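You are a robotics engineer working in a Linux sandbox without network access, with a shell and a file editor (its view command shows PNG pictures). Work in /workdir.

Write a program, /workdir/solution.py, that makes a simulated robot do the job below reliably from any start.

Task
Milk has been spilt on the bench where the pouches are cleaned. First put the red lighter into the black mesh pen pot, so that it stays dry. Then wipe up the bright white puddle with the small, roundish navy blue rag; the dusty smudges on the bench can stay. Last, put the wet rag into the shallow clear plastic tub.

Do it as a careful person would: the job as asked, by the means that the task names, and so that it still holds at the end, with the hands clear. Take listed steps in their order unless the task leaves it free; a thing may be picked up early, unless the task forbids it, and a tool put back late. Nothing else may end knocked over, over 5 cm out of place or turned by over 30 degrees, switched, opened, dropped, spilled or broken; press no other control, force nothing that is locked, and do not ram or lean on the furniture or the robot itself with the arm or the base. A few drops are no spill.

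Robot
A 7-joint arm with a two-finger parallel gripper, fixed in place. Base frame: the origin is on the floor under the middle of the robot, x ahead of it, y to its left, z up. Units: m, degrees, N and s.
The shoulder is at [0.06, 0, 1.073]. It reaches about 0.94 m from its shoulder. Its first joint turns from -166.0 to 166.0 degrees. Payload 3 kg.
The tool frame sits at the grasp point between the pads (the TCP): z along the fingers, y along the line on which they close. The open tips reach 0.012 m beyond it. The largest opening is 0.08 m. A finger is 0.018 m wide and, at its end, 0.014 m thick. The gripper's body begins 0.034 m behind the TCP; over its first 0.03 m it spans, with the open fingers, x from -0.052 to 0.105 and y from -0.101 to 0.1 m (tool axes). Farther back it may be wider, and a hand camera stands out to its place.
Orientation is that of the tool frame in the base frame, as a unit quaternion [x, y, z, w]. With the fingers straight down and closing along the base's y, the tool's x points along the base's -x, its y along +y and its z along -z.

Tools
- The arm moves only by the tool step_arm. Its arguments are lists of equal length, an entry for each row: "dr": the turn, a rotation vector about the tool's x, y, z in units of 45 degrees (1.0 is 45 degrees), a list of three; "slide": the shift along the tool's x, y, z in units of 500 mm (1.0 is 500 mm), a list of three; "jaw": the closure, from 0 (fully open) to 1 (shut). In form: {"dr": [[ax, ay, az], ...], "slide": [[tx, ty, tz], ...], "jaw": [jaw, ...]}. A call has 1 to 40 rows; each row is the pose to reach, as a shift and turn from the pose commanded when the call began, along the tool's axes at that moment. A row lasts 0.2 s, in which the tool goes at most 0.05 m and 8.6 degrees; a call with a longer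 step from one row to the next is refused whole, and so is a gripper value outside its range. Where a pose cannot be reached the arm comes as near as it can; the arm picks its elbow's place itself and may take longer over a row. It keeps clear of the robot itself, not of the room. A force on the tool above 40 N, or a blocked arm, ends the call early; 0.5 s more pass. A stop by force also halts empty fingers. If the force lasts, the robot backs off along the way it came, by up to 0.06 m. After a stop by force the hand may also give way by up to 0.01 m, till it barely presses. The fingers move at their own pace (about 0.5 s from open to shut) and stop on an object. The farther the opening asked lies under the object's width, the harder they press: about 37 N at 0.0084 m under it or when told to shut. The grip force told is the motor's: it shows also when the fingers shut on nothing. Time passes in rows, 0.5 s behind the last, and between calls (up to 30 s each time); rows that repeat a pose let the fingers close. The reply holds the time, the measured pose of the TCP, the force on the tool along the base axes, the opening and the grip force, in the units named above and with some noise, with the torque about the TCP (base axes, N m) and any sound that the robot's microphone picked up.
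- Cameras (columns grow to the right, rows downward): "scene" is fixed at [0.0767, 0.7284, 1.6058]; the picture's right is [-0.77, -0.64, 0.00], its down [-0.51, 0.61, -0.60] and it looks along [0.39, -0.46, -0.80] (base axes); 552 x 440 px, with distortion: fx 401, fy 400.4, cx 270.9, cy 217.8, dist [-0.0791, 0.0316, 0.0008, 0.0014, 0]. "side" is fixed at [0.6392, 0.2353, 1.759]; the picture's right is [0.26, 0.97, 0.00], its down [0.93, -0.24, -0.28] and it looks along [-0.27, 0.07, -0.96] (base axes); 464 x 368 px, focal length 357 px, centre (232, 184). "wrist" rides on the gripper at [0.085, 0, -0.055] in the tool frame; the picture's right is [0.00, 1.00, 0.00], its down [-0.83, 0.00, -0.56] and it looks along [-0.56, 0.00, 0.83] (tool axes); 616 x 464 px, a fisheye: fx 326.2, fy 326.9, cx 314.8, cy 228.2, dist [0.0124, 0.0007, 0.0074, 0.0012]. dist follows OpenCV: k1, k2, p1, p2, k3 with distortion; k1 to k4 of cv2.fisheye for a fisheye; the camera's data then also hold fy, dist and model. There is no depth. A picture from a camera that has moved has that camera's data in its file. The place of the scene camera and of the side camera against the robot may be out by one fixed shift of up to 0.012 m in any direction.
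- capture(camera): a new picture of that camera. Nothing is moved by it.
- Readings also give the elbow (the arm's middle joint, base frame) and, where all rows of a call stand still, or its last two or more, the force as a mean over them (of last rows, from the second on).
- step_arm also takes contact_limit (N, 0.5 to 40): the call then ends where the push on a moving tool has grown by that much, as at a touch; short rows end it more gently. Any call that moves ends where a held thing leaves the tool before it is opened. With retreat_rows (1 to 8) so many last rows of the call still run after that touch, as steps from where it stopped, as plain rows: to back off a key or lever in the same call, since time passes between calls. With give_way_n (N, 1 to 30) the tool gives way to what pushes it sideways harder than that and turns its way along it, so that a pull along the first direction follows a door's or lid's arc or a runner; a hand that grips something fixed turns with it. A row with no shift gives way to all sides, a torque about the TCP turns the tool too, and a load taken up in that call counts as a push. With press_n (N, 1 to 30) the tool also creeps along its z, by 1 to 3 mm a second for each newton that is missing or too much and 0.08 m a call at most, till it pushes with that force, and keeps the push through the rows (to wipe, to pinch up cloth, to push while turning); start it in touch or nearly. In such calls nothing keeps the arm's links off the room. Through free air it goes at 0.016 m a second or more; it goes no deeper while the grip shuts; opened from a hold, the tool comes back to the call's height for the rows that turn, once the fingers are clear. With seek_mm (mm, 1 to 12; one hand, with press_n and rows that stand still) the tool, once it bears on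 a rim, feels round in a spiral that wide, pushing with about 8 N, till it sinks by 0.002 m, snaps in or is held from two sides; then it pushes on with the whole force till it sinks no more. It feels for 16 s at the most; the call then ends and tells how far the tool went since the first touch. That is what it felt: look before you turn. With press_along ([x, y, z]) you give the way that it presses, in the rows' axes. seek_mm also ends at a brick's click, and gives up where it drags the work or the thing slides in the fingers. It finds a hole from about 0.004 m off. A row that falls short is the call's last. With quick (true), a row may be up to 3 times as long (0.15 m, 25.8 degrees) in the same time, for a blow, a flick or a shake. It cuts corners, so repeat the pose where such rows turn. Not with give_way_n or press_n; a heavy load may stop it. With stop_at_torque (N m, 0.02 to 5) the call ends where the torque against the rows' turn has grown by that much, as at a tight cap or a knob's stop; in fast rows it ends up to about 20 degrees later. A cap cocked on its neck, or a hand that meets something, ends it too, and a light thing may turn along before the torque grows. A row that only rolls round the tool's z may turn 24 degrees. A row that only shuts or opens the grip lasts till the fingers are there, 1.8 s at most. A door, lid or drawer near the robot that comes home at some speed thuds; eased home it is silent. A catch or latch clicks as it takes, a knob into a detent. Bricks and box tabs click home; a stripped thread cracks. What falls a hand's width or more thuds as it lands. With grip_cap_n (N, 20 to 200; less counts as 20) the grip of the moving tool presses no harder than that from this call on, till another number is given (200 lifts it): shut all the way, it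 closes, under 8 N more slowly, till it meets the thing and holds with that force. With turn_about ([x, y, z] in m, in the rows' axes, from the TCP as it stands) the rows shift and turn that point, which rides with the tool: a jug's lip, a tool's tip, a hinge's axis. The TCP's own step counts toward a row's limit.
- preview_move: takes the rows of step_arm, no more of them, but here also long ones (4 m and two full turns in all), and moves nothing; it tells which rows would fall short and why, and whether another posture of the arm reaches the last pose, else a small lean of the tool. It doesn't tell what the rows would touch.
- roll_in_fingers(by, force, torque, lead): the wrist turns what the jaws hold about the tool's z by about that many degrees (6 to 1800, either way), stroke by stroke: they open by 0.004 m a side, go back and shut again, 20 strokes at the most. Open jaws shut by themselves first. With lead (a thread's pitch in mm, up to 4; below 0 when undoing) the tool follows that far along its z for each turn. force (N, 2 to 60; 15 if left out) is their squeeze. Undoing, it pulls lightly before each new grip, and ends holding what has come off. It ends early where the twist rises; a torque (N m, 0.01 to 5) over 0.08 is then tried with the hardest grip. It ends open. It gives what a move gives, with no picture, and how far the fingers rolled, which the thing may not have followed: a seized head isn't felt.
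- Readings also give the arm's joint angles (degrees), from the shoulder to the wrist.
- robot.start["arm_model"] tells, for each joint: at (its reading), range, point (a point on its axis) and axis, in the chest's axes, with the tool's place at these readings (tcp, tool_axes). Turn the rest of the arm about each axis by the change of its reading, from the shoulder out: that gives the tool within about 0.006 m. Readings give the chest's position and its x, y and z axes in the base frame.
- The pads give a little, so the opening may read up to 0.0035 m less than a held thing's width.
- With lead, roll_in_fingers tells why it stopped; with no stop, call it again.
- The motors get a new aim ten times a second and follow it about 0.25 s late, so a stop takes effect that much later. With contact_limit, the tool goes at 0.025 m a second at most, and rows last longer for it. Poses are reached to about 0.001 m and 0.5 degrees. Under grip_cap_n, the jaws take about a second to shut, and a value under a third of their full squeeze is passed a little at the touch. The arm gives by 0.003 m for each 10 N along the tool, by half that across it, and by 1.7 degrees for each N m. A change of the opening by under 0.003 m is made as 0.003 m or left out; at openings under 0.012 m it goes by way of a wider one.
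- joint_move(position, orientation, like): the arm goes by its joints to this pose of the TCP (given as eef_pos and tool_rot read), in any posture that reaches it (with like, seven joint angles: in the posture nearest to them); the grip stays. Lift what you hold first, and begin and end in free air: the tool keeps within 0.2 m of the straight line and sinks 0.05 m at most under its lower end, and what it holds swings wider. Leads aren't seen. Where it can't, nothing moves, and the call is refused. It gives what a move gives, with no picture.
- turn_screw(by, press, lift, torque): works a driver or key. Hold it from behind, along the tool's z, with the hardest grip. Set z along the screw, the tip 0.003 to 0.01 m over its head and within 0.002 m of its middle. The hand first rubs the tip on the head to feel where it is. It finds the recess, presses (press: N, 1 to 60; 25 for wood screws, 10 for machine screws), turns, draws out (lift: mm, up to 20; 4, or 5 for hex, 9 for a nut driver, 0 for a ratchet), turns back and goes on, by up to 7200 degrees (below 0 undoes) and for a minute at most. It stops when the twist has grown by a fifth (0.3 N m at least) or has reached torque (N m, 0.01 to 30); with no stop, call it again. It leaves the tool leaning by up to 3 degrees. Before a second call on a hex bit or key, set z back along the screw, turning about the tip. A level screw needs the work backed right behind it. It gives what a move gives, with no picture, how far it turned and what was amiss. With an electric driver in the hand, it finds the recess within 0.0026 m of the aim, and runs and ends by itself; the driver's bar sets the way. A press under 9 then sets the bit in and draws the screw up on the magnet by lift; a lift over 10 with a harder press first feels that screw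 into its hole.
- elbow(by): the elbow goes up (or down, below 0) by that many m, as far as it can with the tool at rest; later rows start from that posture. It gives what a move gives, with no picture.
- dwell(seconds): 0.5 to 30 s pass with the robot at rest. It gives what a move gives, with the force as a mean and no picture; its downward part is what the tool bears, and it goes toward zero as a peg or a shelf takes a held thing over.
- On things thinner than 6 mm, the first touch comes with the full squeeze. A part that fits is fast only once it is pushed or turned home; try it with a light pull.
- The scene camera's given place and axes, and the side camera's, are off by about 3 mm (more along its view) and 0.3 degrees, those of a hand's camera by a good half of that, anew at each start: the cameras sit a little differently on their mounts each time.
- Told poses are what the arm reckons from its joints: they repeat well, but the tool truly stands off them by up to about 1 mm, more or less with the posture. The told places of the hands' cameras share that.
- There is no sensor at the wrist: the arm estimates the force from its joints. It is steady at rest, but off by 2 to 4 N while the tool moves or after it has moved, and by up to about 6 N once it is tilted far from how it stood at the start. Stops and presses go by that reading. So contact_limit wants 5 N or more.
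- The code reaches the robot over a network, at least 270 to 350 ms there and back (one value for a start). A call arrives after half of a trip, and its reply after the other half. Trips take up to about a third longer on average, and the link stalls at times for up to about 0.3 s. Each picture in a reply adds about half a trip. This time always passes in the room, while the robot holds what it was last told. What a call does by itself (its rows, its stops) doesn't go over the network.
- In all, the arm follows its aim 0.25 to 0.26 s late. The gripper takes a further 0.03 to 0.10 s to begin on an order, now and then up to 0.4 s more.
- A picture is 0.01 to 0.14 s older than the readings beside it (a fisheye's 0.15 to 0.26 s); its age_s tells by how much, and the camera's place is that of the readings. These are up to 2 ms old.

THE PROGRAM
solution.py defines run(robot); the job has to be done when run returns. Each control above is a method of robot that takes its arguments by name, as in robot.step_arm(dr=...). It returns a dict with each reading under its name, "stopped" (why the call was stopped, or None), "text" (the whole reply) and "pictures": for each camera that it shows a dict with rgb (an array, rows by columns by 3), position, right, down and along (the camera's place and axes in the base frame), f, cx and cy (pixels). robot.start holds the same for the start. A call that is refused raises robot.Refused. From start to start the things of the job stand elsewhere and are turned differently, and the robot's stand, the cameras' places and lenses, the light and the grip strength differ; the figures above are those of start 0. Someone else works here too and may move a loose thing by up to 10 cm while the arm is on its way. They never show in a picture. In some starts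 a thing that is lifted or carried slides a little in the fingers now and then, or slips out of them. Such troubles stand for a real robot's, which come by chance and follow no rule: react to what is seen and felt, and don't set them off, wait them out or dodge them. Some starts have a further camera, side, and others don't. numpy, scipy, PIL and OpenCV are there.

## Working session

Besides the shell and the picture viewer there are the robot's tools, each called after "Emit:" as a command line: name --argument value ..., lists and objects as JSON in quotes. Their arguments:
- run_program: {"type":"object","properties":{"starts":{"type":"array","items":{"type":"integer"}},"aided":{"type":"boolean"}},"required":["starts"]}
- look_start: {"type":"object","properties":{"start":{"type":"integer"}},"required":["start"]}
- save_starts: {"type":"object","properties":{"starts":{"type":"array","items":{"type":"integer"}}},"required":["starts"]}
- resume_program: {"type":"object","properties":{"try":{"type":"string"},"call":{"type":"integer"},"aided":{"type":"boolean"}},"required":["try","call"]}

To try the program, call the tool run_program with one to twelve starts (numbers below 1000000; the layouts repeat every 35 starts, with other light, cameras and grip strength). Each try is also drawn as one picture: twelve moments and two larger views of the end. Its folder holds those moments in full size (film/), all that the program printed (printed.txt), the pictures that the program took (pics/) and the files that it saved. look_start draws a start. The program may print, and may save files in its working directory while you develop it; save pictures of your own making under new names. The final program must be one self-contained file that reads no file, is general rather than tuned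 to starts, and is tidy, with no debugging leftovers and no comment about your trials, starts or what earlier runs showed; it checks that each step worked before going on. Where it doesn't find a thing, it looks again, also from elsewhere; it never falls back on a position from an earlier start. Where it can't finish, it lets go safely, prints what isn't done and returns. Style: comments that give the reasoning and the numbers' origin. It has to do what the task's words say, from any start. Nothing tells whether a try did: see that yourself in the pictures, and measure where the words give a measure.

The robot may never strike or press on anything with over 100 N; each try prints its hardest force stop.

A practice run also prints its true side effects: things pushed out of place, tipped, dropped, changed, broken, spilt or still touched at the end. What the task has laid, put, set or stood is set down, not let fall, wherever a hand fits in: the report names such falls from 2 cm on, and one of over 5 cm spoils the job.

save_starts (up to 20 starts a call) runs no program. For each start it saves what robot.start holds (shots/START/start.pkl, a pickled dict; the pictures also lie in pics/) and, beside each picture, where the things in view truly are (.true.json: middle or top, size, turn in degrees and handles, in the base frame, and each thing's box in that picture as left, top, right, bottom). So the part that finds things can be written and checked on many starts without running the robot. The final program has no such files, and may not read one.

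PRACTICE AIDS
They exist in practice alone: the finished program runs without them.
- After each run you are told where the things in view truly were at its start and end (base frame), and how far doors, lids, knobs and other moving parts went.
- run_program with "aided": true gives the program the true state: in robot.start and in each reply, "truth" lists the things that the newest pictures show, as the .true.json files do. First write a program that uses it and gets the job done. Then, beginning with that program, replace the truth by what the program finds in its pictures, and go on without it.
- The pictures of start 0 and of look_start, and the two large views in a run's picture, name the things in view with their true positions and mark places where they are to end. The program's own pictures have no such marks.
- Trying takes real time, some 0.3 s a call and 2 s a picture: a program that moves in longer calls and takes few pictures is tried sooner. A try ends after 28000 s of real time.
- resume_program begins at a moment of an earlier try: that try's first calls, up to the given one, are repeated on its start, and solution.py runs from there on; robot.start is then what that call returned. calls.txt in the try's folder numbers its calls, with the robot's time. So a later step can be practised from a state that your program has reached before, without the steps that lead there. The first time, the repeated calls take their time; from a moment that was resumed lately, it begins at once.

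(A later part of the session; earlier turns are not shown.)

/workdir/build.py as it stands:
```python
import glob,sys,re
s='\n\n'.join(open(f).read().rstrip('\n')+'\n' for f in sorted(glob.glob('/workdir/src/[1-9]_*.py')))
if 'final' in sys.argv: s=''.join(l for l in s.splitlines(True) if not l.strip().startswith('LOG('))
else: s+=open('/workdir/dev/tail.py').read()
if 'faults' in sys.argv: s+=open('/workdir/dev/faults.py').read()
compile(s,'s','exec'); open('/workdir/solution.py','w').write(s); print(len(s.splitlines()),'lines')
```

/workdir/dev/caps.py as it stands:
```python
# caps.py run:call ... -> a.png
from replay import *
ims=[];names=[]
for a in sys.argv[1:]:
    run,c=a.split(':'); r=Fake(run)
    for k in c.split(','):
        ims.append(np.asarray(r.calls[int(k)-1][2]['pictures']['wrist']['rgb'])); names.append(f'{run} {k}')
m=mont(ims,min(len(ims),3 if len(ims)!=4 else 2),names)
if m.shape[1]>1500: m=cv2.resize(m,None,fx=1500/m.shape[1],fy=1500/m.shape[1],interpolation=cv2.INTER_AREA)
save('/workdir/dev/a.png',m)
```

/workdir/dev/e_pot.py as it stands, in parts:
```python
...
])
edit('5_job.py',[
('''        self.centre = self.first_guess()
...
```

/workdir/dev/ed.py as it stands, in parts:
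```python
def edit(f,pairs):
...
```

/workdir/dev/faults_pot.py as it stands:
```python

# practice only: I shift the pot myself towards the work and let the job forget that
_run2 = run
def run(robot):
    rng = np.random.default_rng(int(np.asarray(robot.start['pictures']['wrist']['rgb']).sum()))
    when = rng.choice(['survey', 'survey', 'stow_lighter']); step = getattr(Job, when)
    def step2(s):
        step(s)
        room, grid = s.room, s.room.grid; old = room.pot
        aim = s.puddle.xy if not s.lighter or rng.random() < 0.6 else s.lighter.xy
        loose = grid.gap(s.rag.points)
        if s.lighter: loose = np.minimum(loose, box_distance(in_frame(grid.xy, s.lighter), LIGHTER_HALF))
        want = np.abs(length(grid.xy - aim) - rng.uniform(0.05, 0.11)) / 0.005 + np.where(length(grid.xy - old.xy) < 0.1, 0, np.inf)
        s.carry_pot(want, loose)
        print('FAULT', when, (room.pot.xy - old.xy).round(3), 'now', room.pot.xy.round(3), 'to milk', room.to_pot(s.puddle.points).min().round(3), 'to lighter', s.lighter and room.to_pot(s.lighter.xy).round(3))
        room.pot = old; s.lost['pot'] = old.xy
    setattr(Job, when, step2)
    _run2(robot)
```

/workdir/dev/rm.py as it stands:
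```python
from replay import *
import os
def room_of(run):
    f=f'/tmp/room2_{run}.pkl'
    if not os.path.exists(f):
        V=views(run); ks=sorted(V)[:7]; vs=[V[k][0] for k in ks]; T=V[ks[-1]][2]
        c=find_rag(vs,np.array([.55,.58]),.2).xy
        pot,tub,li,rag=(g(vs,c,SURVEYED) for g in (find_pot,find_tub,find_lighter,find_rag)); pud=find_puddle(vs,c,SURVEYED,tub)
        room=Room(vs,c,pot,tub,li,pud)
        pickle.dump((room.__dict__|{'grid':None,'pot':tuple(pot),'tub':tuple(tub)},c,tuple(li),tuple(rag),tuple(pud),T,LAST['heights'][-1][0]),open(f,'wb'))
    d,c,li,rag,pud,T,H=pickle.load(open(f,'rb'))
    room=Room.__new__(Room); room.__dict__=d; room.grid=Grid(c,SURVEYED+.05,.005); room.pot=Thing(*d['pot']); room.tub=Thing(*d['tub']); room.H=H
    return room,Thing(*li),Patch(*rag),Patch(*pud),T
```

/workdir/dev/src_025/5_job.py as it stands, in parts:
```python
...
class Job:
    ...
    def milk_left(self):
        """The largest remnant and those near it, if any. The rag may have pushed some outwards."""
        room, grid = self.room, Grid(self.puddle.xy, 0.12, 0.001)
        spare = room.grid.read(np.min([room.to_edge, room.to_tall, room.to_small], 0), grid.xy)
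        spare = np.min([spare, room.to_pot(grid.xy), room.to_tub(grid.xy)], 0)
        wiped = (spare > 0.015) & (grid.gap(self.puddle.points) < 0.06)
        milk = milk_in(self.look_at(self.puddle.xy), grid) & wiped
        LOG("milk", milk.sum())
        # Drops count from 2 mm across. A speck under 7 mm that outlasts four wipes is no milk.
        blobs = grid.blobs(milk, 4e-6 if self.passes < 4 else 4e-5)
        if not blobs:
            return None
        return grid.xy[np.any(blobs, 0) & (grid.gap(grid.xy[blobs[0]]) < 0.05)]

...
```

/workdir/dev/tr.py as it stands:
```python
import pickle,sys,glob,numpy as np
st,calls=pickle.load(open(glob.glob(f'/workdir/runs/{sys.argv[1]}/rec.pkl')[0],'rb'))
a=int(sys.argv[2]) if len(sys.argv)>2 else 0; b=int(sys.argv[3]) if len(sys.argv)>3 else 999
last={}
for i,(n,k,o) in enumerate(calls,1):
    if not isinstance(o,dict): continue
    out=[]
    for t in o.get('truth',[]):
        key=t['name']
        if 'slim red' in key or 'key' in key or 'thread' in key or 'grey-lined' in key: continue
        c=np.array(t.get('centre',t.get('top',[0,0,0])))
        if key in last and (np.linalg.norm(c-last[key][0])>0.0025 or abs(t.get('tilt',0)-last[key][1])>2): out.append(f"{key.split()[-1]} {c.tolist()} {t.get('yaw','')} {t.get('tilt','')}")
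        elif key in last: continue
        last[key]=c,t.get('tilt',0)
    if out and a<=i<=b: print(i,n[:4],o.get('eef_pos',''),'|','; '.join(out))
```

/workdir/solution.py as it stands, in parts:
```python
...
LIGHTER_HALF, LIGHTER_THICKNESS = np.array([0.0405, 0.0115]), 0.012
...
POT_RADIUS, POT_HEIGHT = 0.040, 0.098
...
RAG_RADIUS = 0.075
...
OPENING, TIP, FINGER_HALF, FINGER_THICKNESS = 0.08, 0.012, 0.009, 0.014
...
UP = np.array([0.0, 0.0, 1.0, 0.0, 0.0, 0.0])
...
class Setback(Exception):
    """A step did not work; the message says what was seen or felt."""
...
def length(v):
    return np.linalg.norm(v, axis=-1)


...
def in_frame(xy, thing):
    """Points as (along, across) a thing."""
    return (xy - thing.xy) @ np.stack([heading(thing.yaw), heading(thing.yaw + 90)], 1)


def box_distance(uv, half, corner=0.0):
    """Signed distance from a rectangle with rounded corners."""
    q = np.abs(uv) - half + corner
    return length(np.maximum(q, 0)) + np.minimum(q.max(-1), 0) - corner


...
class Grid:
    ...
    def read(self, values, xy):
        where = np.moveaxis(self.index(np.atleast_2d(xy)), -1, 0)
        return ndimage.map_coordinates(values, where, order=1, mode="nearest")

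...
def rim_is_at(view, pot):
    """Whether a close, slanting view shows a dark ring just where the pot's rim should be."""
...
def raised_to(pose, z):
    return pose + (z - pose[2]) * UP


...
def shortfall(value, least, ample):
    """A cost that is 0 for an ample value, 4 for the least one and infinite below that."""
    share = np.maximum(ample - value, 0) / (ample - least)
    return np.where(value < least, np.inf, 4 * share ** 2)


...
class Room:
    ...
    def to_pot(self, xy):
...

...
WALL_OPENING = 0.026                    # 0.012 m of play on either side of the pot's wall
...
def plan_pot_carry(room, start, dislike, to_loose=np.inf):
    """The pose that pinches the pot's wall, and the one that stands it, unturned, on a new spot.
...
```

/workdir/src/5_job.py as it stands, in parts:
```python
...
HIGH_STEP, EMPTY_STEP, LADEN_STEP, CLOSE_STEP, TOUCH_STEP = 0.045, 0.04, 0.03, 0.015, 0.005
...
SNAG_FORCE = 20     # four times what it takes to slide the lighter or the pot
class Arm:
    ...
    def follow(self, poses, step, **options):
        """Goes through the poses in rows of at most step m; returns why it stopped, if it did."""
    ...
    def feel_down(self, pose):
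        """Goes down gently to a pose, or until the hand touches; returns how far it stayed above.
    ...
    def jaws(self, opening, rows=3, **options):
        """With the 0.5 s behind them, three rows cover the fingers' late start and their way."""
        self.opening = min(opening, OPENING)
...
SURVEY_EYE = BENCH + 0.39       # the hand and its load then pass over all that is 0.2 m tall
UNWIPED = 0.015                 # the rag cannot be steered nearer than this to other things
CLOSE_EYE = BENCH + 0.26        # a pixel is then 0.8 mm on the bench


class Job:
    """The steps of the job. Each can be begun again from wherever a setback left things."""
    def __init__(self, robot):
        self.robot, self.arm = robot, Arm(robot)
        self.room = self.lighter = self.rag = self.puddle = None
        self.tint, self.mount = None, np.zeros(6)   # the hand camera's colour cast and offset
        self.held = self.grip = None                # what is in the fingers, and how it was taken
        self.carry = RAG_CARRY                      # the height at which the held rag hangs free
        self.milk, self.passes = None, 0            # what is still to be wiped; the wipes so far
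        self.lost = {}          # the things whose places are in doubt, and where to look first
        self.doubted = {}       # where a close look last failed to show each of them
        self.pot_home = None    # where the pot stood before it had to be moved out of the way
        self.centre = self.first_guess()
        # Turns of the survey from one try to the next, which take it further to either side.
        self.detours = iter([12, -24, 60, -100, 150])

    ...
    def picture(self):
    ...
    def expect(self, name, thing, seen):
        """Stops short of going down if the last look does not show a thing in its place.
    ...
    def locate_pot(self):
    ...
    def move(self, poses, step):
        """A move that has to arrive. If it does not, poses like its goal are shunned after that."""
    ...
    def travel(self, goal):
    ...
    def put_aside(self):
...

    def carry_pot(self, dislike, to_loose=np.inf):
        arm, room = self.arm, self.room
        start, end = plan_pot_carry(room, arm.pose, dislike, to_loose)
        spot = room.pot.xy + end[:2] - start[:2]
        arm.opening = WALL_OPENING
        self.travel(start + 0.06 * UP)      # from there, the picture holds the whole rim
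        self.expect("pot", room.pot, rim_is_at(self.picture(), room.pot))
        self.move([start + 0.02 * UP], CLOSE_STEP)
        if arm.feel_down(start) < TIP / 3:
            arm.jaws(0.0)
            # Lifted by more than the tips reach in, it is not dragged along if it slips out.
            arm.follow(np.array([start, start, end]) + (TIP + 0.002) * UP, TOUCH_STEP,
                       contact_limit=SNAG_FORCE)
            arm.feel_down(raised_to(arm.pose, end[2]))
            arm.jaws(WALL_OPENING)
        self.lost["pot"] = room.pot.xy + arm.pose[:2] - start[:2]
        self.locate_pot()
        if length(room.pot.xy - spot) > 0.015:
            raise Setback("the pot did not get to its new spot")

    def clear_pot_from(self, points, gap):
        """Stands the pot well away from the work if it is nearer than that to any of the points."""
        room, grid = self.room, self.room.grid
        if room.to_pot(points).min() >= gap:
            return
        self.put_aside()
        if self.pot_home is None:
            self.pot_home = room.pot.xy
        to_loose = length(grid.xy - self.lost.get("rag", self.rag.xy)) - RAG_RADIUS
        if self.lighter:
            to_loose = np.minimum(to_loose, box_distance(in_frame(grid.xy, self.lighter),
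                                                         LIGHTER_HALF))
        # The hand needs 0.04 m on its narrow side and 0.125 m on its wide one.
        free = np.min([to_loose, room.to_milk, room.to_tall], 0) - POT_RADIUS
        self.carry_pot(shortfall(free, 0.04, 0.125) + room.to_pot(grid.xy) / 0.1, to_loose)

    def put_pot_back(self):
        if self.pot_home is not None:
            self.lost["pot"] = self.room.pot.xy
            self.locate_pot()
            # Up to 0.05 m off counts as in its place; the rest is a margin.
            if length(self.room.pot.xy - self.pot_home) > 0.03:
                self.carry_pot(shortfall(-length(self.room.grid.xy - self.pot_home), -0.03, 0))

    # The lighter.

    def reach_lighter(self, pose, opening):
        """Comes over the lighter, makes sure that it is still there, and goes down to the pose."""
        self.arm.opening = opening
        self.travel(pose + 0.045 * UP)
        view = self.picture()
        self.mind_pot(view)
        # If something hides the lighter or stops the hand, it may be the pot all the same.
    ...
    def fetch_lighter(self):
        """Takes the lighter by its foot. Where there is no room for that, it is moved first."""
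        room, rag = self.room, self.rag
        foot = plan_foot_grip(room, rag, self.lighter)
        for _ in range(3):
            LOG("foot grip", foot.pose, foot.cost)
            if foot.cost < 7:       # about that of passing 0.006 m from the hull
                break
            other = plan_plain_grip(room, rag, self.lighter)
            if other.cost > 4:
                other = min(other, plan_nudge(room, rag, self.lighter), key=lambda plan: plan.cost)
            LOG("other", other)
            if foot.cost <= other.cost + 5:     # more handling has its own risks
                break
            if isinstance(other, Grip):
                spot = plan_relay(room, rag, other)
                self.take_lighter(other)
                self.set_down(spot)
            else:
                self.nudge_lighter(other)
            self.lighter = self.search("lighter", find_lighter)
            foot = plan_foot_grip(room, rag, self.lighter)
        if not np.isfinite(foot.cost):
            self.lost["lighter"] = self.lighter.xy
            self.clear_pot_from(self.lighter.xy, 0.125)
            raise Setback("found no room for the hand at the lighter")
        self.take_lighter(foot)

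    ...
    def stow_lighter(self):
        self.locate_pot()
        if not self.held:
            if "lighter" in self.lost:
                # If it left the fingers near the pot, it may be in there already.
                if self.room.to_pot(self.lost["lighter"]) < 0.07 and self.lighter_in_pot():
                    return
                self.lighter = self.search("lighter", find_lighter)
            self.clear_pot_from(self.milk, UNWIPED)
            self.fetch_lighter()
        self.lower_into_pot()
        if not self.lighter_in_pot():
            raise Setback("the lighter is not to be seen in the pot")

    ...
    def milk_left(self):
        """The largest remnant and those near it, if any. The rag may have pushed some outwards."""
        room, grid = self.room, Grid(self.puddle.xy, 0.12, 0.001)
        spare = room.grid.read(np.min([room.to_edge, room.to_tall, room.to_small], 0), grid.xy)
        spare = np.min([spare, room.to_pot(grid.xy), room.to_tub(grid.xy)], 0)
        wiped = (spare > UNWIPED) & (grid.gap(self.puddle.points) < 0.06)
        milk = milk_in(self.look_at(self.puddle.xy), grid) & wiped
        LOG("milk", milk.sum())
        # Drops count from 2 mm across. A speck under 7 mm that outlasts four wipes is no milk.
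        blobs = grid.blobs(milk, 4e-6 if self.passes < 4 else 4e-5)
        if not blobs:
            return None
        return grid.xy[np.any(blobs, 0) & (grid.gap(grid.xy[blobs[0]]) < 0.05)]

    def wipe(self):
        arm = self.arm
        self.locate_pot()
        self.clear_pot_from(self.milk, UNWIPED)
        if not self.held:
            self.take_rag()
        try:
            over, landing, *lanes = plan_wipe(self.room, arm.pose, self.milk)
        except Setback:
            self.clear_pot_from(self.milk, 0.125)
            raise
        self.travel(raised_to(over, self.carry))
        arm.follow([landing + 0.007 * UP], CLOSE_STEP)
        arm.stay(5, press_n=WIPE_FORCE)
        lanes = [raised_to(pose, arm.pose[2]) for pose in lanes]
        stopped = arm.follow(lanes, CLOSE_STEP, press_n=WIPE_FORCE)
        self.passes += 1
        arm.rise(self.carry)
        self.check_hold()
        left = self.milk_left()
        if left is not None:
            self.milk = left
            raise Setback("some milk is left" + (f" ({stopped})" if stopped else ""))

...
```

View /workdir/dev/a.png

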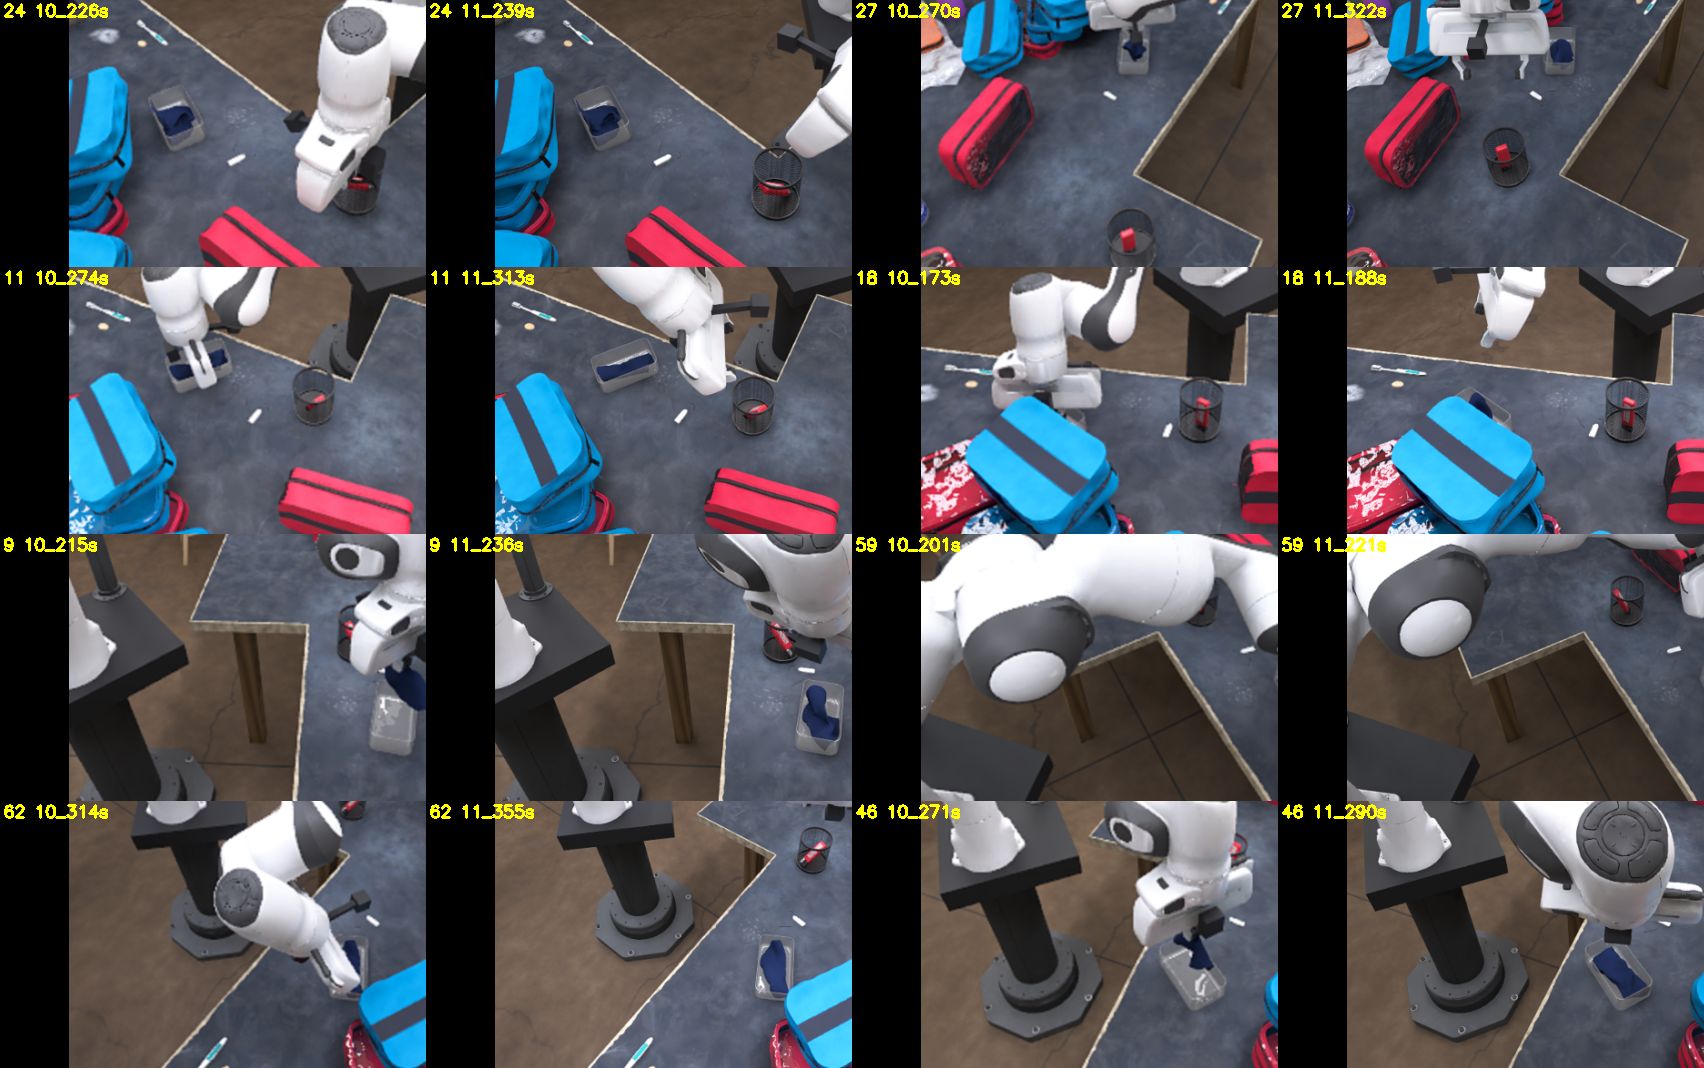

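```bash
cd /workdir/dev; cat > e_tmp.py <<'EOF'
from ed import edit
edit('5_job.py',[
('''UNWIPED = 0.015                 # the rag cannot be steered nearer than this to other things
''',''),
('''(spare > UNWIPED)''','''(spare > 0.015)'''),
('''# a pixel is then 0.8 mm on the bench
''','''# a pixel is then 0.8 mm on the bench
NARROW_SIDE, WIDE_SIDE = 0.05, 0.125    # ample room round the TCP for the gripper's body
'''),
('    def carry_pot(self','    def put_pot_back','''    def carry_pot(self, dislike, to_loose=np.inf):
        arm, room = self.arm, self.room
        start, end = plan_pot_carry(room, arm.pose, dislike, to_loose)
        to_middle = room.pot.xy - start[:2]
        arm.opening = WALL_OPENING
        self.travel(start + 0.06 * UP)      # from there, the picture holds the whole rim
        self.expect("pot", room.pot, rim_is_at(self.picture(), room.pot))
        self.move([start + 0.02 * UP], CLOSE_STEP)
        if arm.feel_down(start) < TIP / 3:
            self.pot_home = self.pot_home or room.pot
            arm.jaws(0.0)
            # Lifted by more than the tips reach in, it is not dragged along if it slips out.
            arm.follow(np.array([start, start, end]) + (TIP + 0.002) * UP, TOUCH_STEP,
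                       contact_limit=SNAG_FORCE)
            arm.feel_down(raised_to(arm.pose, end[2]))
            arm.jaws(WALL_OPENING)
        self.lost["pot"] = arm.pose[:2] + to_middle
        self.locate_pot()
        if length(end[:2] + to_middle - room.pot.xy) > 0.015:
            raise Setback("the pot did not get to its new spot")

    def clear_pot(self, gap):
        """Stands the pot on open bench if it is nearer than that to the milk or the lighter."""
        room, xy = self.room, self.room.grid.xy
        to_lighter = np.inf
        if self.lighter:
            to_lighter = box_distance(in_frame(xy, self.lighter), LIGHTER_HALF)
        to_work = np.minimum(room.to_milk, to_lighter)
        if room.grid.read(to_work, room.pot.xy)[0] < POT_RADIUS + gap:
            self.put_aside()
            to_rag = length(xy - self.lost.get("rag", self.rag.xy)) - RAG_RADIUS
            spare = np.min([to_work, to_rag, room.to_tall], 0)
            self.carry_pot(4 * shortfall(spare, 0, POT_RADIUS + WIDE_SIDE) + room.to_pot(xy) / 0.1,
                           np.minimum(to_lighter, to_rag))

'''),
('    def put_pot_back','    # The lighter.','''    def put_pot_back(self):
        room, home = self.room, self.pot_home
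        if home:
            self.lost.setdefault("pot", room.pot.xy)
            self.locate_pot()
            # Up to 0.05 m off counts as in its place; the rest is a margin.
            if length(room.pot.xy - home.xy) > 0.03:
                self.carry_pot(shortfall(-length(room.grid.xy - home.xy), -0.03, 0))

'''),
('''self.clear_pot_from(self.lighter.xy, 0.125)''','''self.clear_pot(WIDE_SIDE)'''),
('''            self.clear_pot_from(self.milk, UNWIPED)
            self.fetch''','''            self.clear_pot(NARROW_SIDE)
            self.fetch'''),
('''        self.clear_pot_from(self.milk, UNWIPED)
''','''        self.clear_pot(NARROW_SIDE)
'''),
('''self.clear_pot_from(self.milk, 0.125)''','''self.clear_pot(WIDE_SIDE)'''),
('''        self.pot_home = None    # where the pot stood before it had to be moved out of the way
''','''        self.pot_home = None    # how the pot stood, if it has had to be moved out of the way
'''),
])
EOF
python e_tmp.py
python - <<'EOF'
s=open('faults_pot.py').read()
s=s.replace("room.pot = old; s.lost['pot'] = old.xy","room.pot = old; s.lost['pot'] = old.xy; s.pot_home = None")
s=s.replace("    def step2(s):\n        step(s)\n","    def step2(s):\n        if not s.room or when != 'survey': step(s)\n")
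open('faults_pot.py','w').write(s)
EOF
cat > faults_rag.py <<'EOF'

# practice only: pot in doubt with the rag in hand, and one wipe plan that fails
_run4 = run
def run(robot):
    global plan_wipe
    real, left = plan_wipe, [1]
    def fake(room, start, milk):
        if left and left.pop(): raise Setback('FAULT no wipe plan')
        return real(room, start, milk)
    take = Job.take_rag; once = [1]
    def take2(s):
        take(s)
        if once and once.pop():
            s.lost['pot'] = s.room.pot.xy + [0.03, -0.04]; raise Setback('FAULT pot in doubt')
    plan_wipe, Job.take_rag = fake, take2
    _run4(robot)
EOF
cd ..; python build.py; cat dev/faults_pot.py dev/faults_rag.py >> solution.py
```

```text
1828 lines
```

Emit:
run_program --starts '[46,9,18,59,1]' --aided true

```text
start 46: the program ran to its end; ended at 339 s after 149 calls; force stops 0; side effects: pen pot was pushed out of place; picture: runs/031_start46/film.png
truly, at the start (base frame, m): gas lighter middle [0.449, 0.609, 0.766], turned 7.0 degrees; pen pot middle [0.454, 0.451, 0.809], turned -122.0 degrees; navy wiping rag middle [0.595, 0.543, 0.761], its own corners [[0.531, 0.506, 0.761], [0.574, 0.468, 0.761], [0.673, 0.532, 0.761], [0.594, 0.618, 0.761]], 100% lying open; clear plastic tub middle [0.615, 0.315, 0.782], turned 5.0 degrees
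truly, at the end (base frame, m): gas lighter middle [0.379, 0.518, 0.796], turned 132.0 degrees; pen pot middle [0.38, 0.519, 0.809], turned -117.0 degrees; navy wiping rag middle [0.615, 0.32, 0.774], its own corners [[0.553, 0.333, 0.775], [0.572, 0.329, 0.765], [0.674, 0.291, 0.765], [0.655, 0.324, 0.765]], 44% lying open; clear plastic tub middle [0.615, 0.315, 0.782], turned 5.0 degrees; lighter key middle [0.401, 0.503, 0.771], slid to -0.0 (shut 0.0, open 0.005); tailor's chalk middle [0.535, 0.465, 0.763], turned 35.0 degrees; black-lined red pouch middle [0.45, 0.723, 0.828]; deep teal pouch middle [0.789, 0.481, 0.87]; spray head middle [0.334, 0.912, 0.912], turned 93.0 degrees
truly, parts that move: lighter key slides from 0 (shut) to 5 (open) mm: -0 at the start, -0 to -0 on the way, -0 at the end; spray trigger turns from 0 (shut) to 20 (open) degrees: -0 at the start, -0 to -0 on the way, -0 at the end
FAULT stow_lighter [-0.07   0.068] now [0.382 0.519] to milk 0.024 to lighter None
FAULT pot in doubt; trying again
FAULT no wipe plan; trying again
The lighter is in the pot, the milk is wiped up and the rag is in the tub.

start 9: the program ran to its end; ended at 274 s after 119 calls; force stops 0; side effects: pen pot was pushed out of place; picture: runs/031_start9/film.png
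truly, at the start (base frame, m): gas lighter middle [0.478, 0.543, 0.766], turned -167.0 degrees; pen pot middle [0.429, 0.4, 0.809], turned -134.0 degrees; navy wiping rag middle [0.595, 0.543, 0.761], its own corners [[0.531, 0.507, 0.761], [0.574, 0.469, 0.761], [0.673, 0.532, 0.761], [0.594, 0.618, 0.761]], 100% lying open; clear plastic tub middle [0.637, 0.38, 0.782], turned -56.0 degrees
truly, at the end (base frame, m): gas lighter middle [0.473, 0.432, 0.795], turned -177.0 degrees; pen pot middle [0.473, 0.432, 0.809], turned -132.0 degrees; navy wiping rag middle [0.636, 0.375, 0.775], its own corners [[0.578, 0.409, 0.77], [0.594, 0.383, 0.805], [0.68, 0.364, 0.765], [0.682, 0.372, 0.765]], 35% lying open; clear plastic tub middle [0.637, 0.38, 0.782], turned -56.0 degrees; lighter key middle [0.501, 0.44, 0.772], slid to -0.0 (shut 0.0, open 0.005); tailor's chalk middle [0.535, 0.465, 0.763], turned 35.0 degrees; deep teal pouch middle [0.789, 0.481, 0.87]; black-lined red pouch middle [0.45, 0.723, 0.828]; shallow teal pouch middle [0.826, 0.556, 0.82]; slim red pouch middle [0.883, 0.4, 0.818]; slim red pouch middle [0.816, 0.585, 0.778]; slim red pouch middle [0.884, 0.4, 0.779]
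truly, parts that move: lighter key slides from 0 (shut) to 5 (open) mm: -0 at the start, -0 to -0 on the way, -0 at the end; spray trigger turns from 0 (shut) to 20 (open) degrees: -0 at the start, -0 to -0 on the way, -0 at the end
the pot is not to be seen where it was; trying again
the pot did not get to its new spot; trying again
FAULT survey [-0.044  0.088] now [0.457 0.444] to milk 0.124 to lighter 0.062
FAULT pot in doubt; trying again
FAULT no wipe plan; trying again
The lighter is in the pot, the milk is wiped up and the rag is in the tub.

start 18: the program ran to its end; ended at 283 s after 112 calls; force stops 0; side effects: pen pot was pushed out of place; picture: runs/031_start18/film.png
truly, at the start (base frame, m): gas lighter middle [0.386, 0.516, 0.766], turned 137.0 degrees; pen pot middle [0.449, 0.398, 0.809], turned 142.0 degrees; navy wiping rag middle [0.595, 0.543, 0.761], its own corners [[0.531, 0.507, 0.761], [0.574, 0.469, 0.761], [0.673, 0.532, 0.761], [0.594, 0.618, 0.761]], 100% lying open; clear plastic tub middle [0.713, 0.322, 0.782], turned 106.0 degrees
truly, at the end (base frame, m): gas lighter middle [0.42, 0.488, 0.794], turned 132.0 degrees; pen pot middle [0.42, 0.488, 0.809], turned 144.0 degrees; navy wiping rag middle [0.711, 0.316, 0.775], its own corners [[0.702, 0.258, 0.77], [0.722, 0.262, 0.765], [0.746, 0.329, 0.765], [0.711, 0.366, 0.766]], 40% lying open; clear plastic tub middle [0.713, 0.322, 0.782], turned 106.0 degrees; lighter key middle [0.443, 0.472, 0.771], slid to -0.0 (shut 0.0, open 0.005); black-lined red pouch middle [0.45, 0.723, 0.828]; tailor's chalk middle [0.535, 0.465, 0.763], turned 35.0 degrees; spray head middle [0.334, 0.912, 0.912], turned 93.0 degrees; cord end middle [0.158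, 0.778, 0.762], turned 22.0 degrees; deep teal pouch middle [0.789, 0.481, 0.87]; spray bottle middle [0.335, 0.897, 0.823], turned 93.0 degrees; grey-lined red pouch middle [0.098, 0.815, 0.847]
truly, parts that move: lighter key slides from 0 (shut) to 5 (open) mm: -0 at the start, -0 to -0 on the way, -0 at the end; spray trigger turns from 0 (shut) to 20 (open) degrees: -0 at the start, -0 to -0 on the way, -0 at the end
FAULT stow_lighter [-0.031  0.09 ] now [0.417 0.489] to milk 0.07 to lighter None
FAULT pot in doubt; trying again
FAULT no wipe plan; trying again
some milk is left; trying again
The lighter is in the pot, the milk is wiped up and the rag is in the tub.

start 59: the program ran to its end; ended at 210 s after 89 calls; force stops 0; side effects: pen pot was pushed out of place; picture: runs/031_start59/film.png
truly, at the start (base frame, m): gas lighter middle [0.433, 0.665, 0.766], turned -118.0 degrees; pen pot middle [0.354, 0.577, 0.809], turned -6.0 degrees; navy wiping rag middle [0.56, 0.649, 0.761], its own corners [[0.496, 0.612, 0.761], [0.539, 0.574, 0.761], [0.638, 0.638, 0.761], [0.559, 0.724, 0.761]], 100% lying open; clear plastic tub middle [0.629, 0.48, 0.782], turned -59.0 degrees
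truly, at the end (base frame, m): gas lighter middle [0.461, 0.518, 0.802], turned -152.0 degrees; pen pot middle [0.47, 0.515, 0.809], turned -7.0 degrees; navy wiping rag middle [0.627, 0.484, 0.775], its own corners [[0.624, 0.547, 0.772], [0.581, 0.515, 0.768], [0.604, 0.455, 0.779], [0.631, 0.443, 0.765]], 46% lying open; clear plastic tub middle [0.629, 0.48, 0.782], turned -59.0 degrees; deep teal pouch middle [0.753, 0.587, 0.87]; tailor's chalk middle [0.5, 0.571, 0.763], turned 35.0 degrees; shallow teal pouch middle [0.791, 0.661, 0.82]; slim red pouch middle [0.848, 0.505, 0.818]; slim red pouch middle [0.848, 0.505, 0.779]; slim red pouch middle [0.78, 0.69, 0.778]; narrow teal pouch middle [0.743, 0.824, 0.81]; black-lined red pouch middle [0.415, 0.829, 0.828]; wooden toggle middle [0.778, 0.212, 0.762], turned -45.0 degrees
truly, parts that move: spray trigger turns from 0 (shut) to 20 (open) degrees: -0 at the start, -0 to -0 on the way, -0 at the end; lighter key slides from 0 (shut) to 5 (open) mm: -0 at the start, -0 to -0 on the way, -0 at the end
FAULT stow_lighter [-0.06   0.074] now [0.468 0.514] to milk 0.184 to lighter None
FAULT pot in doubt; trying again
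FAULT no wipe plan; trying again
The lighter is in the pot, the milk is wiped up and the rag is in the tub.

start 1: the program ran to its end; ended at 459 s after 213 calls; force stops 0; side effects: pen pot was pushed out of place; picture: runs/031_start1/film.png
truly, at the start (base frame, m): gas lighter middle [0.198, 0.526, 0.766], turned -22.0 degrees; pen pot middle [0.376, 0.417, 0.809], turned -162.0 degrees; navy wiping rag middle [0.524, 0.543, 0.761], its own corners [[0.46, 0.507, 0.761], [0.503, 0.469, 0.761], [0.603, 0.532, 0.761], [0.523, 0.618, 0.761]], 100% lying open; clear plastic tub middle [0.633, 0.292, 0.782], turned -91.0 degrees; lighter key middle [0.162, 0.534, 0.766], slid to -0.0 (shut 0.0, open 0.005); black-lined red pouch middle [0.379, 0.723, 0.828]; tailor's chalk middle [0.464, 0.465, 0.763], turned 35.0 degrees
truly, at the end (base frame, m): gas lighter middle [0.319, 0.5, 0.794], turned 135.0 degrees; pen pot middle [0.319, 0.499, 0.809], turned -153.0 degrees; navy wiping rag middle [0.627, 0.292, 0.775], its own corners [[0.622, 0.231, 0.765], [0.654, 0.257, 0.765], [0.643, 0.343, 0.765], [0.618, 0.333, 0.765]], 41% lying open; clear plastic tub middle [0.633, 0.292, 0.782], turned -91.0 degrees; lighter key middle [0.342, 0.484, 0.771], slid to -0.0 (shut 0.0, open 0.005); black-lined red pouch middle [0.379, 0.723, 0.828]; tailor's chalk middle [0.464, 0.465, 0.763], turned 35.0 degrees; spray head middle [0.263, 0.912, 0.912], turned 93.0 degrees; cord end middle [0.087, 0.778, 0.762], turned 22.0 degrees; grey-lined red pouch middle [0.027, 0.815, 0.847]; spray bottle middle [0.264, 0.897, 0.823], turned 93.0 degrees; spray trigger middle [0.262, 0.934, 0.895], turned to -0.0 degrees (shut 0.0, open 20.0)
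truly, parts that move: lighter key slides from 0 (shut) to 5 (open) mm: -0 at the start, -0 to -0 on the way, -0 at the end; spray trigger turns from 0 (shut) to 20 (open) degrees: -0 at the start, -0 to -0 on the way, -0 at the end
FAULT survey [-0.054  0.087] now [0.32  0.505] to milk 0.042 to lighter 0.085
the pot did not get to its new spot; trying again
the lighter is not in the fingers; trying again
the lighter is not in the fingers; trying again
the lighter is not in the fingers; trying again
the lighter is not in the fingers; trying again
FAULT pot in doubt; trying again
FAULT no wipe plan; trying again
the pot did not get to its new spot; trying again
The lighter is in the pot, the milk is wiped up and the rag is in the tub.
```

```bash
cd /workdir/dev; python audit.py 031 | sed 's/[0-9]*:fing-pot [0-9]*//g' | tr -s ' '; for s in 9 59 1; do echo "== $s"; python tr.py 031_start$s | grep pot | sed 's/step \[[^]]*\] |//; s/lighter \[[^;]*;//' | tr '\n' ' ' | cut -c1-900; echo; grep -e 'stopped' -e '>>' ../runs/031_start$s/log.txt | grep -v 'changed by as much' | sed 's/F\[.*q\[[^]]*\]//' | cut -c1-150; done; sed -n '/^15 /,/did not get/p' ../runs/031_start9/log.txt | grep -v 'route\|cheapest' | cut -c1-190
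```

```text
031_start1 
031_start18 
031_start46 
031_start59 
031_start9 
== 9
15  pot [0.5, 0.357, 0.809] -134.0 0 36  pot [0.456, 0.444, 0.824] -134.0 1 37  pot [0.457, 0.444, 0.81] -134.0 1 52  pot [0.473, 0.432, 0.823] -132.0 0 53  pot [0.473, 0.432, 0.809] -132.0 0 

>> the pot is not to be seen where it was; trying again
>> the pot did not get to its new spot; trying again
>> FAULT survey [-0.044  0.088] now [0.457 0.444] to milk 0.124 to lighter 0.062
>> FAULT pot in doubt; trying again
>> FAULT no wipe plan; trying again
>> The lighter is in the pot, the milk is wiped up and the rag is in the tub.
== 59
19  pot [0.351, 0.578, 0.809] -7.0 0 20  pot [0.49, 0.471, 0.823] -7.0 0 21  pot [0.53, 0.44, 0.822] -7.0 0 22  pot [0.53, 0.441, 0.809] -7.0 0 48   pot [0.47, 0.516, 0.823] -7.0 0 49   pot [0.47, 0.515, 0.809] -7.0 0 

>> FAULT stow_lighter [-0.06   0.074] now [0.468 0.514] to milk 0.184 to lighter None
>> FAULT pot in doubt; trying again
>> FAULT no wipe plan; trying again
>> The lighter is in the pot, the milk is wiped up and the rag is in the tub.
== 1
20  pot [0.32, 0.504, 0.822] -164.0 0 21  pot [0.321, 0.504, 0.809] -158.0 0 33  pot [0.302, 0.554, 0.809] -159.0 0 50  pot [0.35, 0.489, 0.819] -159.0 1 51  pot [0.35, 0.489, 0.809] -159.0 0 149   pot [0.346, 0.491, 0.809] -162.0 0 150   pot [0.393, 0.532, 0.822] -162.0 1 151   pot [0.394, 0.532, 0.81] -162.0 0 190   pot [0.392, 0.53, 0.809] -160.0 0 191   pot [0.389, 0.529, 0.809] -156.0 0 194   pot [0.392, 0.538, 0.809] -156.0 0 206   pot [0.318, 0.499, 0.822] -153.0 0 207   pot [0.319, 0.5, 0.809] -153.0 0 

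>> FAULT survey [-0.054  0.087] now [0.32  0.505] to milk 0.042 to lighter 0.085
>> the pot did not get to its new spot; trying again
78 step_ 33  t169.0 p[0.1983, 0.5107, 0.8497]  stopped in row 14: the held thing left the tool; the commanded pose is now the measured one 
>> the lighter is not in the fingers; trying again
88 step_ 28  t187.6 p[0.2029, 0.5299, 0.8473]  stopped in row 8: the held thing left the tool; the commanded pose is now the measured one 
>> the lighter is not in the fingers; trying again
99 step_ 3  t206.7 p[0.1492, 0.5377, 0.8015]  stopped in row 3: the held thing left the tool; the commanded pose is now the measured one 
>> the lighter is not in the fingers; trying again
109 step_ 3  t223.6 p[0.1468, 0.5376, 0.8015]  stopped in row 3: the held thing left the tool; the commanded pose is now the measured one 
>> the lighter is not in the fingers; trying again
>> FAULT pot in doubt; trying again
>> FAULT no wipe plan; trying again
191 step_ 20 {'contact_limit': 20} t418.4 p[0.3691, 0.4901, 0.8724]  stopped in row 7: the held thing left the tool; the commanded pose is now the mea
>> the pot did not get to its new spot; trying again
>> The lighter is in the pot, the milk is wiped up and the rag is in the tub.
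15 step_ 23  t42.8 p[0.4427, 0.3617, 0.9173] F[-0.3, -1.4, 2.8] w0.0259/0.0 q[43, 9, 1, 132, 0, 39, -154]  
16 capture {'camera': 'wrist'}
   rim [ 0.002 -0.013] 0.08586416393518448
>> the pot is not to be seen where it was; trying again
   carry 0.8259518930159502 [[  0.4188   0.4364   0.858  197.1504   0.       0.    ]
 [  0.4308   0.4964   0.858  197.1504   0.       0.    ]]
17 step_ 9  t46.4 p[0.4183, 0.4366, 0.9183] F[0.3, -2.3, 1.2] w0.0259/0.2 q[46, 15, 4, 124, -2, 42, -146]  
18 capture {'camera': 'wrist'}
   rim [-0.015 -0.017] 0.14686743915081024
19 step_ 3  t48.4 p[0.4191, 0.4362, 0.8782] F[0.0, -1.0, 1.8] w0.0259/0.0 q[46, 19, 4, 124, -2, 37, -145]  
20 step_ 5 {'contact_limit': 6} t50.3 p[0.419, 0.4364, 0.8578] F[-1.0, -1.0, 3.0] w0.0259/0.1 q[46, 22, 4, 124, -3, 34, -145]  
21 step_ 3  t51.9 p[0.4189, 0.4363, 0.8578] F[-2.0, -0.5, 2.0] w0.0/15.9 q[46, 22, 4, 124, -3, 34, -144]  
22 step_ 17 {'contact_limit': 20} t56.2 p[0.4301, 0.4968, 0.8722] F[0.9, -2.6, 0.2] w0.0/15.9 q[50, 27, 4, 112, -2, 41, -142]  
23 step_ 3 {'contact_limit': 6} t57.6 p[0.4303, 0.4965, 0.8579] F[-1.0, -1.2, 1.1] w0.0/16.9 q[50, 29, 4, 112, -3, 39, -142]  
24 step_ 3  t59.3 p[0.4302, 0.4964, 0.8577] F[-1.1, -1.2, 1.1] w0.0259/0.1 q[50, 29, 4, 112, -3, 39, -142]  
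25 step_ 3  t60.7 p[0.43, 0.4962, 0.8883] F[-0.9, -1.6, 2.8] w0.0259/0.1 q[49, 26, 4, 112, -3, 43, -142]  
26 step_ 11  t64.0 p[0.3984, 0.4436, 0.9299] F[-0.8, -2.6, 0.0] w0.0259/0.1 q[65, 9, -15, 136, -57, 15, -96]  
27 step_ 1  t65.5 p[0.3985, 0.4436, 0.9299] F[-0.9, -2.6, 0.0] w0.0801/0.1 q[65, 9, -15, 136, -57, 15, -96]  
28 capture {'camera': 'wrist'}
   pot Thing(xy=array([0.5012, 0.3556]), yaw=0.0) 0.7093371152877808
29 step_ 10  t69.3 p[0.4554, 0.3484, 0.9293] F[0.0, -1.9, 1.9] w0.0801/0.0 q[59, 5, -20, 142, -62, 15, -92]  
30 capture {'camera': 'wrist'}
   pot Thing(xy=array([0.5012, 0.3561]), yaw=0.0) 0.8862853050231934
>> the pot did not get to its new spot; trying again
```

```bash
cd /workdir/dev; sed -n '/^33 /,/^38 /p' ../runs/031_start1/log.txt | grep -v 'route\|cheapest' | cut -c1-150; echo ...; sed -n '/^75 /,/^122 /p' ../runs/031_start1/log.txt | grep -v 'route\|cheapest\|capture\| pot ' | sed 's/q\[[^]]*\]//' | cut -c1-130; python tr.py 031_start1 70 125 | cut -c1-120; python caps.py 031_start1:34,92,102
```

```text
33 step_ 3  t77.0 p[0.3225, 0.4652, 0.8784] F[1.2, -0.8, 0.1] w0.0259/0.1 q[69, 15, -9, 131, 4, 34, -125]  
34 step_ 5 {'contact_limit': 6} t78.9 p[0.3213, 0.4658, 0.8576] F[1.5, -0.1, 0.9] w0.0259/0.2 q[69, 18, -8, 131, 4, 32, -125]  
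35 step_ 3  t80.7 p[0.3212, 0.4657, 0.8574] F[1.4, -0.2, 0.8] w0.0/30.4 q[69, 18, -8, 131, 4, 32, -125]  
36 step_ 12 {'contact_limit': 20} t84.0 p[0.3524, 0.4476, 0.8717] F[-0.1, -0.2, 0.1] w0.0/31.2 q[68, 16, -11, 130, 5, 34, -130]  
37 step_ 3 {'contact_limit': 6} t85.5 p[0.352, 0.4476, 0.8579] F[1.4, -1.2, 2.2] w0.0/31.1 q[67, 18, -10, 130, 6, 32, -130]  
38 step_ 3  t87.1 p[0.3519, 0.4474, 0.858] F[1.3, -0.9, 1.6] w0.0259/0.0 q[67, 18, -10, 131, 6, 31, -130]  
...
75 step_ 5 {'contact_limit': 6} t161.9 p[0.17, 0.5206, 0.7771] F[0.5, -1.3, 0.0] w0.04/0.1   
76 step_ 3  t163.6 p[0.1699, 0.5206, 0.7772] F[0.5, -1.2, 0.1] w0.022/39.9   
77 step_ 3  t165.1 p[0.1678, 0.5208, 0.8009] F[-0.3, 1.2, -1.3] w0.022/40.2   
   entry [  0.3496   0.4864   0.858  119.3834 -36.       0.    ]
78 step_ 33  t169.0 p[0.1983, 0.5107, 0.8497] F[0.0, 0.0, 0.4] w0.0/30.9  stopped in row 14: the held thing left the tool; the com
>> the lighter is not in the fingers; trying again
79 step_ 10  t172.1 p[0.2313, 0.543, 0.9301] F[-0.7, 0.0, -0.5] w0.0/30.9   
80 step_ 1  t173.6 p[0.2312, 0.5431, 0.9301] F[-0.7, 0.2, -0.5] w0.0799/0.1   
   bar [0.1782 0.516 ] [0.0679 0.0249] 1.4757473
   foot grip [ 0.1921  0.5368  0.7768 56.31   38.      0.    ] 1.841721075149574
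82 step_ 10  t177.5 p[0.1918, 0.537, 0.8215] F[-1.1, 0.4, -0.7] w0.04/0.0   
   lighter at [-0.0246 -0.0108] [0.0397 0.0125]
84 step_ 2  t179.5 p[0.1914, 0.5368, 0.8022] F[-1.1, 0.8, -0.2] w0.04/0.1   
85 step_ 6 {'contact_limit': 6} t181.6 p[0.1923, 0.5363, 0.7766] F[-1.0, 1.1, -1.7] w0.04/0.0   
86 step_ 3  t183.3 p[0.1928, 0.5374, 0.777] F[-1.1, 1.4, 0.4] w0.022/39.8   
87 step_ 3  t184.8 p[0.1913, 0.5356, 0.8011] F[-0.1, 1.2, -1.6] w0.022/40.2   
   entry [  0.3496   0.4865   0.858  119.3834 -33.       0.    ]
88 step_ 28  t187.6 p[0.2029, 0.5299, 0.8473] F[0.1, 1.2, 0.2] w0.0/30.5  stopped in row 8: the held thing left the tool; the comm
>> the lighter is not in the fingers; trying again
89 step_ 9  t190.4 p[0.2151, 0.574, 0.9299] F[-0.6, 1.0, -0.3] w0.0/31.6   
90 step_ 1  t191.9 p[0.2151, 0.574, 0.9298] F[-0.6, 0.9, -0.6] w0.0799/0.1   
   bar [0.1576 0.5148] [0.0236 0.0668] 1.2081547
92 step_ 8  t195.3 p[0.1695, 0.5529, 0.9301] F[-0.2, 2.4, -2.2] w0.0799/0.1   
   bar [0.1577 0.5145] [0.0252 0.0678] 1.2437277
   foot grip [  0.1492   0.538    0.7768 109.9037  35.       0.    ] 0.5
94 step_ 11  t199.3 p[0.1492, 0.5387, 0.8215] F[0.2, 1.7, 0.8] w0.04/0.0   
   lighter at [-0.0248 -0.0113] [0.0398 0.0118]
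96 step_ 2  t201.3 p[0.1487, 0.5385, 0.802] F[-0.3, 1.1, 0.2] w0.04/0.1   
97 step_ 6 {'contact_limit': 6} t203.4 p[0.149, 0.5379, 0.777] F[-0.9, 1.6, 0.0] w0.04/0.0   
98 step_ 3  t205.2 p[0.149, 0.5377, 0.7765] F[-0.8, 1.3, -0.2] w0.0223/39.4   
99 step_ 3  t206.7 p[0.1492, 0.5377, 0.8015] F[-0.3, 0.5, -0.7] w0.0/31.1  stopped in row 3: the held thing left the tool; the com
>> the lighter is not in the fingers; trying again
100 step_ 1  t207.8 p[0.1489, 0.5375, 0.8101] F[-1.0, 1.2, -1.2] w0.0/31.4   
101 step_ 11  t211.1 p[0.133, 0.5809, 0.9297] F[0.0, 0.9, 0.0] w0.0/31.0   
102 step_ 1  t212.5 p[0.133, 0.5808, 0.9296] F[0.1, 0.9, -0.2] w0.0799/0.0   
   bar [0.1563 0.5143] [0.0246 0.0672] 0.9745834
   foot grip [  0.1473   0.5377   0.7768 111.0375  35.       0.    ] 0.5
104 step_ 10  t216.3 p[0.1474, 0.5376, 0.8225] F[-0.8, 1.5, -0.4] w0.04/0.1   
   lighter at [-0.0248 -0.0118] [0.0392 0.0115]
106 step_ 2  t218.4 p[0.1471, 0.5379, 0.8014] F[0.3, 0.6, 0.4] w0.04/0.1   
107 step_ 5 {'contact_limit': 6} t220.3 p[0.1479, 0.5372, 0.7772] F[-0.1, 0.9, -0.3] w0.04/0.1   
108 step_ 3  t222.0 p[0.1478, 0.5372, 0.7771] F[-0.1, 0.8, -0.6] w0.022/40.2   
109 step_ 3  t223.6 p[0.1468, 0.5376, 0.8015] F[0.3, 1.7, -1.2] w0.0/30.9  stopped in row 3: the held thing left the tool; the com
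>> the lighter is not in the fingers; trying again
110 step_ 1  t224.7 p[0.1469, 0.5372, 0.8103] F[1.1, 1.9, -0.6] w0.0/31.4   
111 step_ 11  t228.0 p[0.1302, 0.5812, 0.9296] F[0.8, 0.9, -0.4] w0.0/31.1   
112 step_ 1  t229.6 p[0.1303, 0.5812, 0.9295] F[1.0, 0.9, -0.5] w0.0799/0.1   
   bar [0.1562 0.5161] [0.0248 0.0673] 0.8607192
   foot grip [  0.1477   0.5396   0.7768 109.7988  35.       0.    ] 0.5105329952684147
114 step_ 10  t233.3 p[0.148, 0.5405, 0.8218] F[0.4, 1.2, 0.6] w0.04/0.0   
   lighter at [-0.0247 -0.0114] [0.0398 0.0118]
116 step_ 2  t235.4 p[0.1472, 0.5396, 0.8022] F[0.4, 1.3, 1.1] w0.04/0.0   
117 step_ 6 {'contact_limit': 6} t237.4 p[0.1484, 0.5395, 0.7762] F[0.7, 1.8, 0.6] w0.04/0.1   
118 step_ 3  t239.2 p[0.1484, 0.5396, 0.7764] F[0.6, 1.8, -0.3] w0.0223/39.7   
119 step_ 3  t240.7 p[0.1477, 0.539, 0.802] F[1.0, 1.3, -1.7] w0.0223/39.8   
   entry [  0.3496   0.4864   0.858  119.3834 -36.       0.    ]
120 step_ 21  t245.9 p[0.3414, 0.4999, 0.9608] F[0.1, -1.9, -1.3] w0.022/40.2   
   rim [-0.001  0.001] 0.6693006157875061
   hold [ 0.0317 -0.0011  0.7799  0.     33.056   0.    ] 0.8436640133647799
122 step_ 21 {'contact_limit': 6} t252.2 p[0.349, 0.4856, 0.8584] F[0.8, -2.1, -0.9] w0.022/40.0   
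77 step [0.1678, 0.5208, 0.8009] | lighter [0.136, 0.526, 0.789] -10.0 1
78 step [0.1983, 0.5107, 0.8497] | lighter [0.175, 0.51, 0.766] 56.0 0
87 step [0.1913, 0.5356, 0.8011] | lighter [0.174, 0.509, 0.79] 57.0 1
88 step [0.2029, 0.5299, 0.8473] | lighter [0.162, 0.508, 0.766] 110.0 0
108 step [0.1478, 0.5372, 0.7771] | lighter [0.16, 0.506, 0.766] 111.0 0
109 step [0.1468, 0.5376, 0.8015] | lighter [0.16, 0.509, 0.766] 110.0 0
119 step [0.1477, 0.539, 0.802] | lighter [0.159, 0.509, 0.792] 111.0 1
120 step [0.3414, 0.4999, 0.9608] | lighter [0.342, 0.5, 0.925] 121.0 72
122 step [0.349, 0.4856, 0.8584] | lighter [0.35, 0.485, 0.823] 120.0 72
123 step [0.3489, 0.4856, 0.8585] | lighter [0.344, 0.499, 0.803] 126.0 66Traceback (most recent call last):
  File "/workdir/dev/caps.py", line 7, in <module>
    ims.append(np.asarray(r.calls[int(k)-1][2]['pictures']['wrist']['rgb'])); names.append(f'{run} {k}')
                          ~~~~~~~~~~~~~~~~~~~~~~~~~~~~~~~~^^^^^^^^^
KeyError: 'wrist'
```

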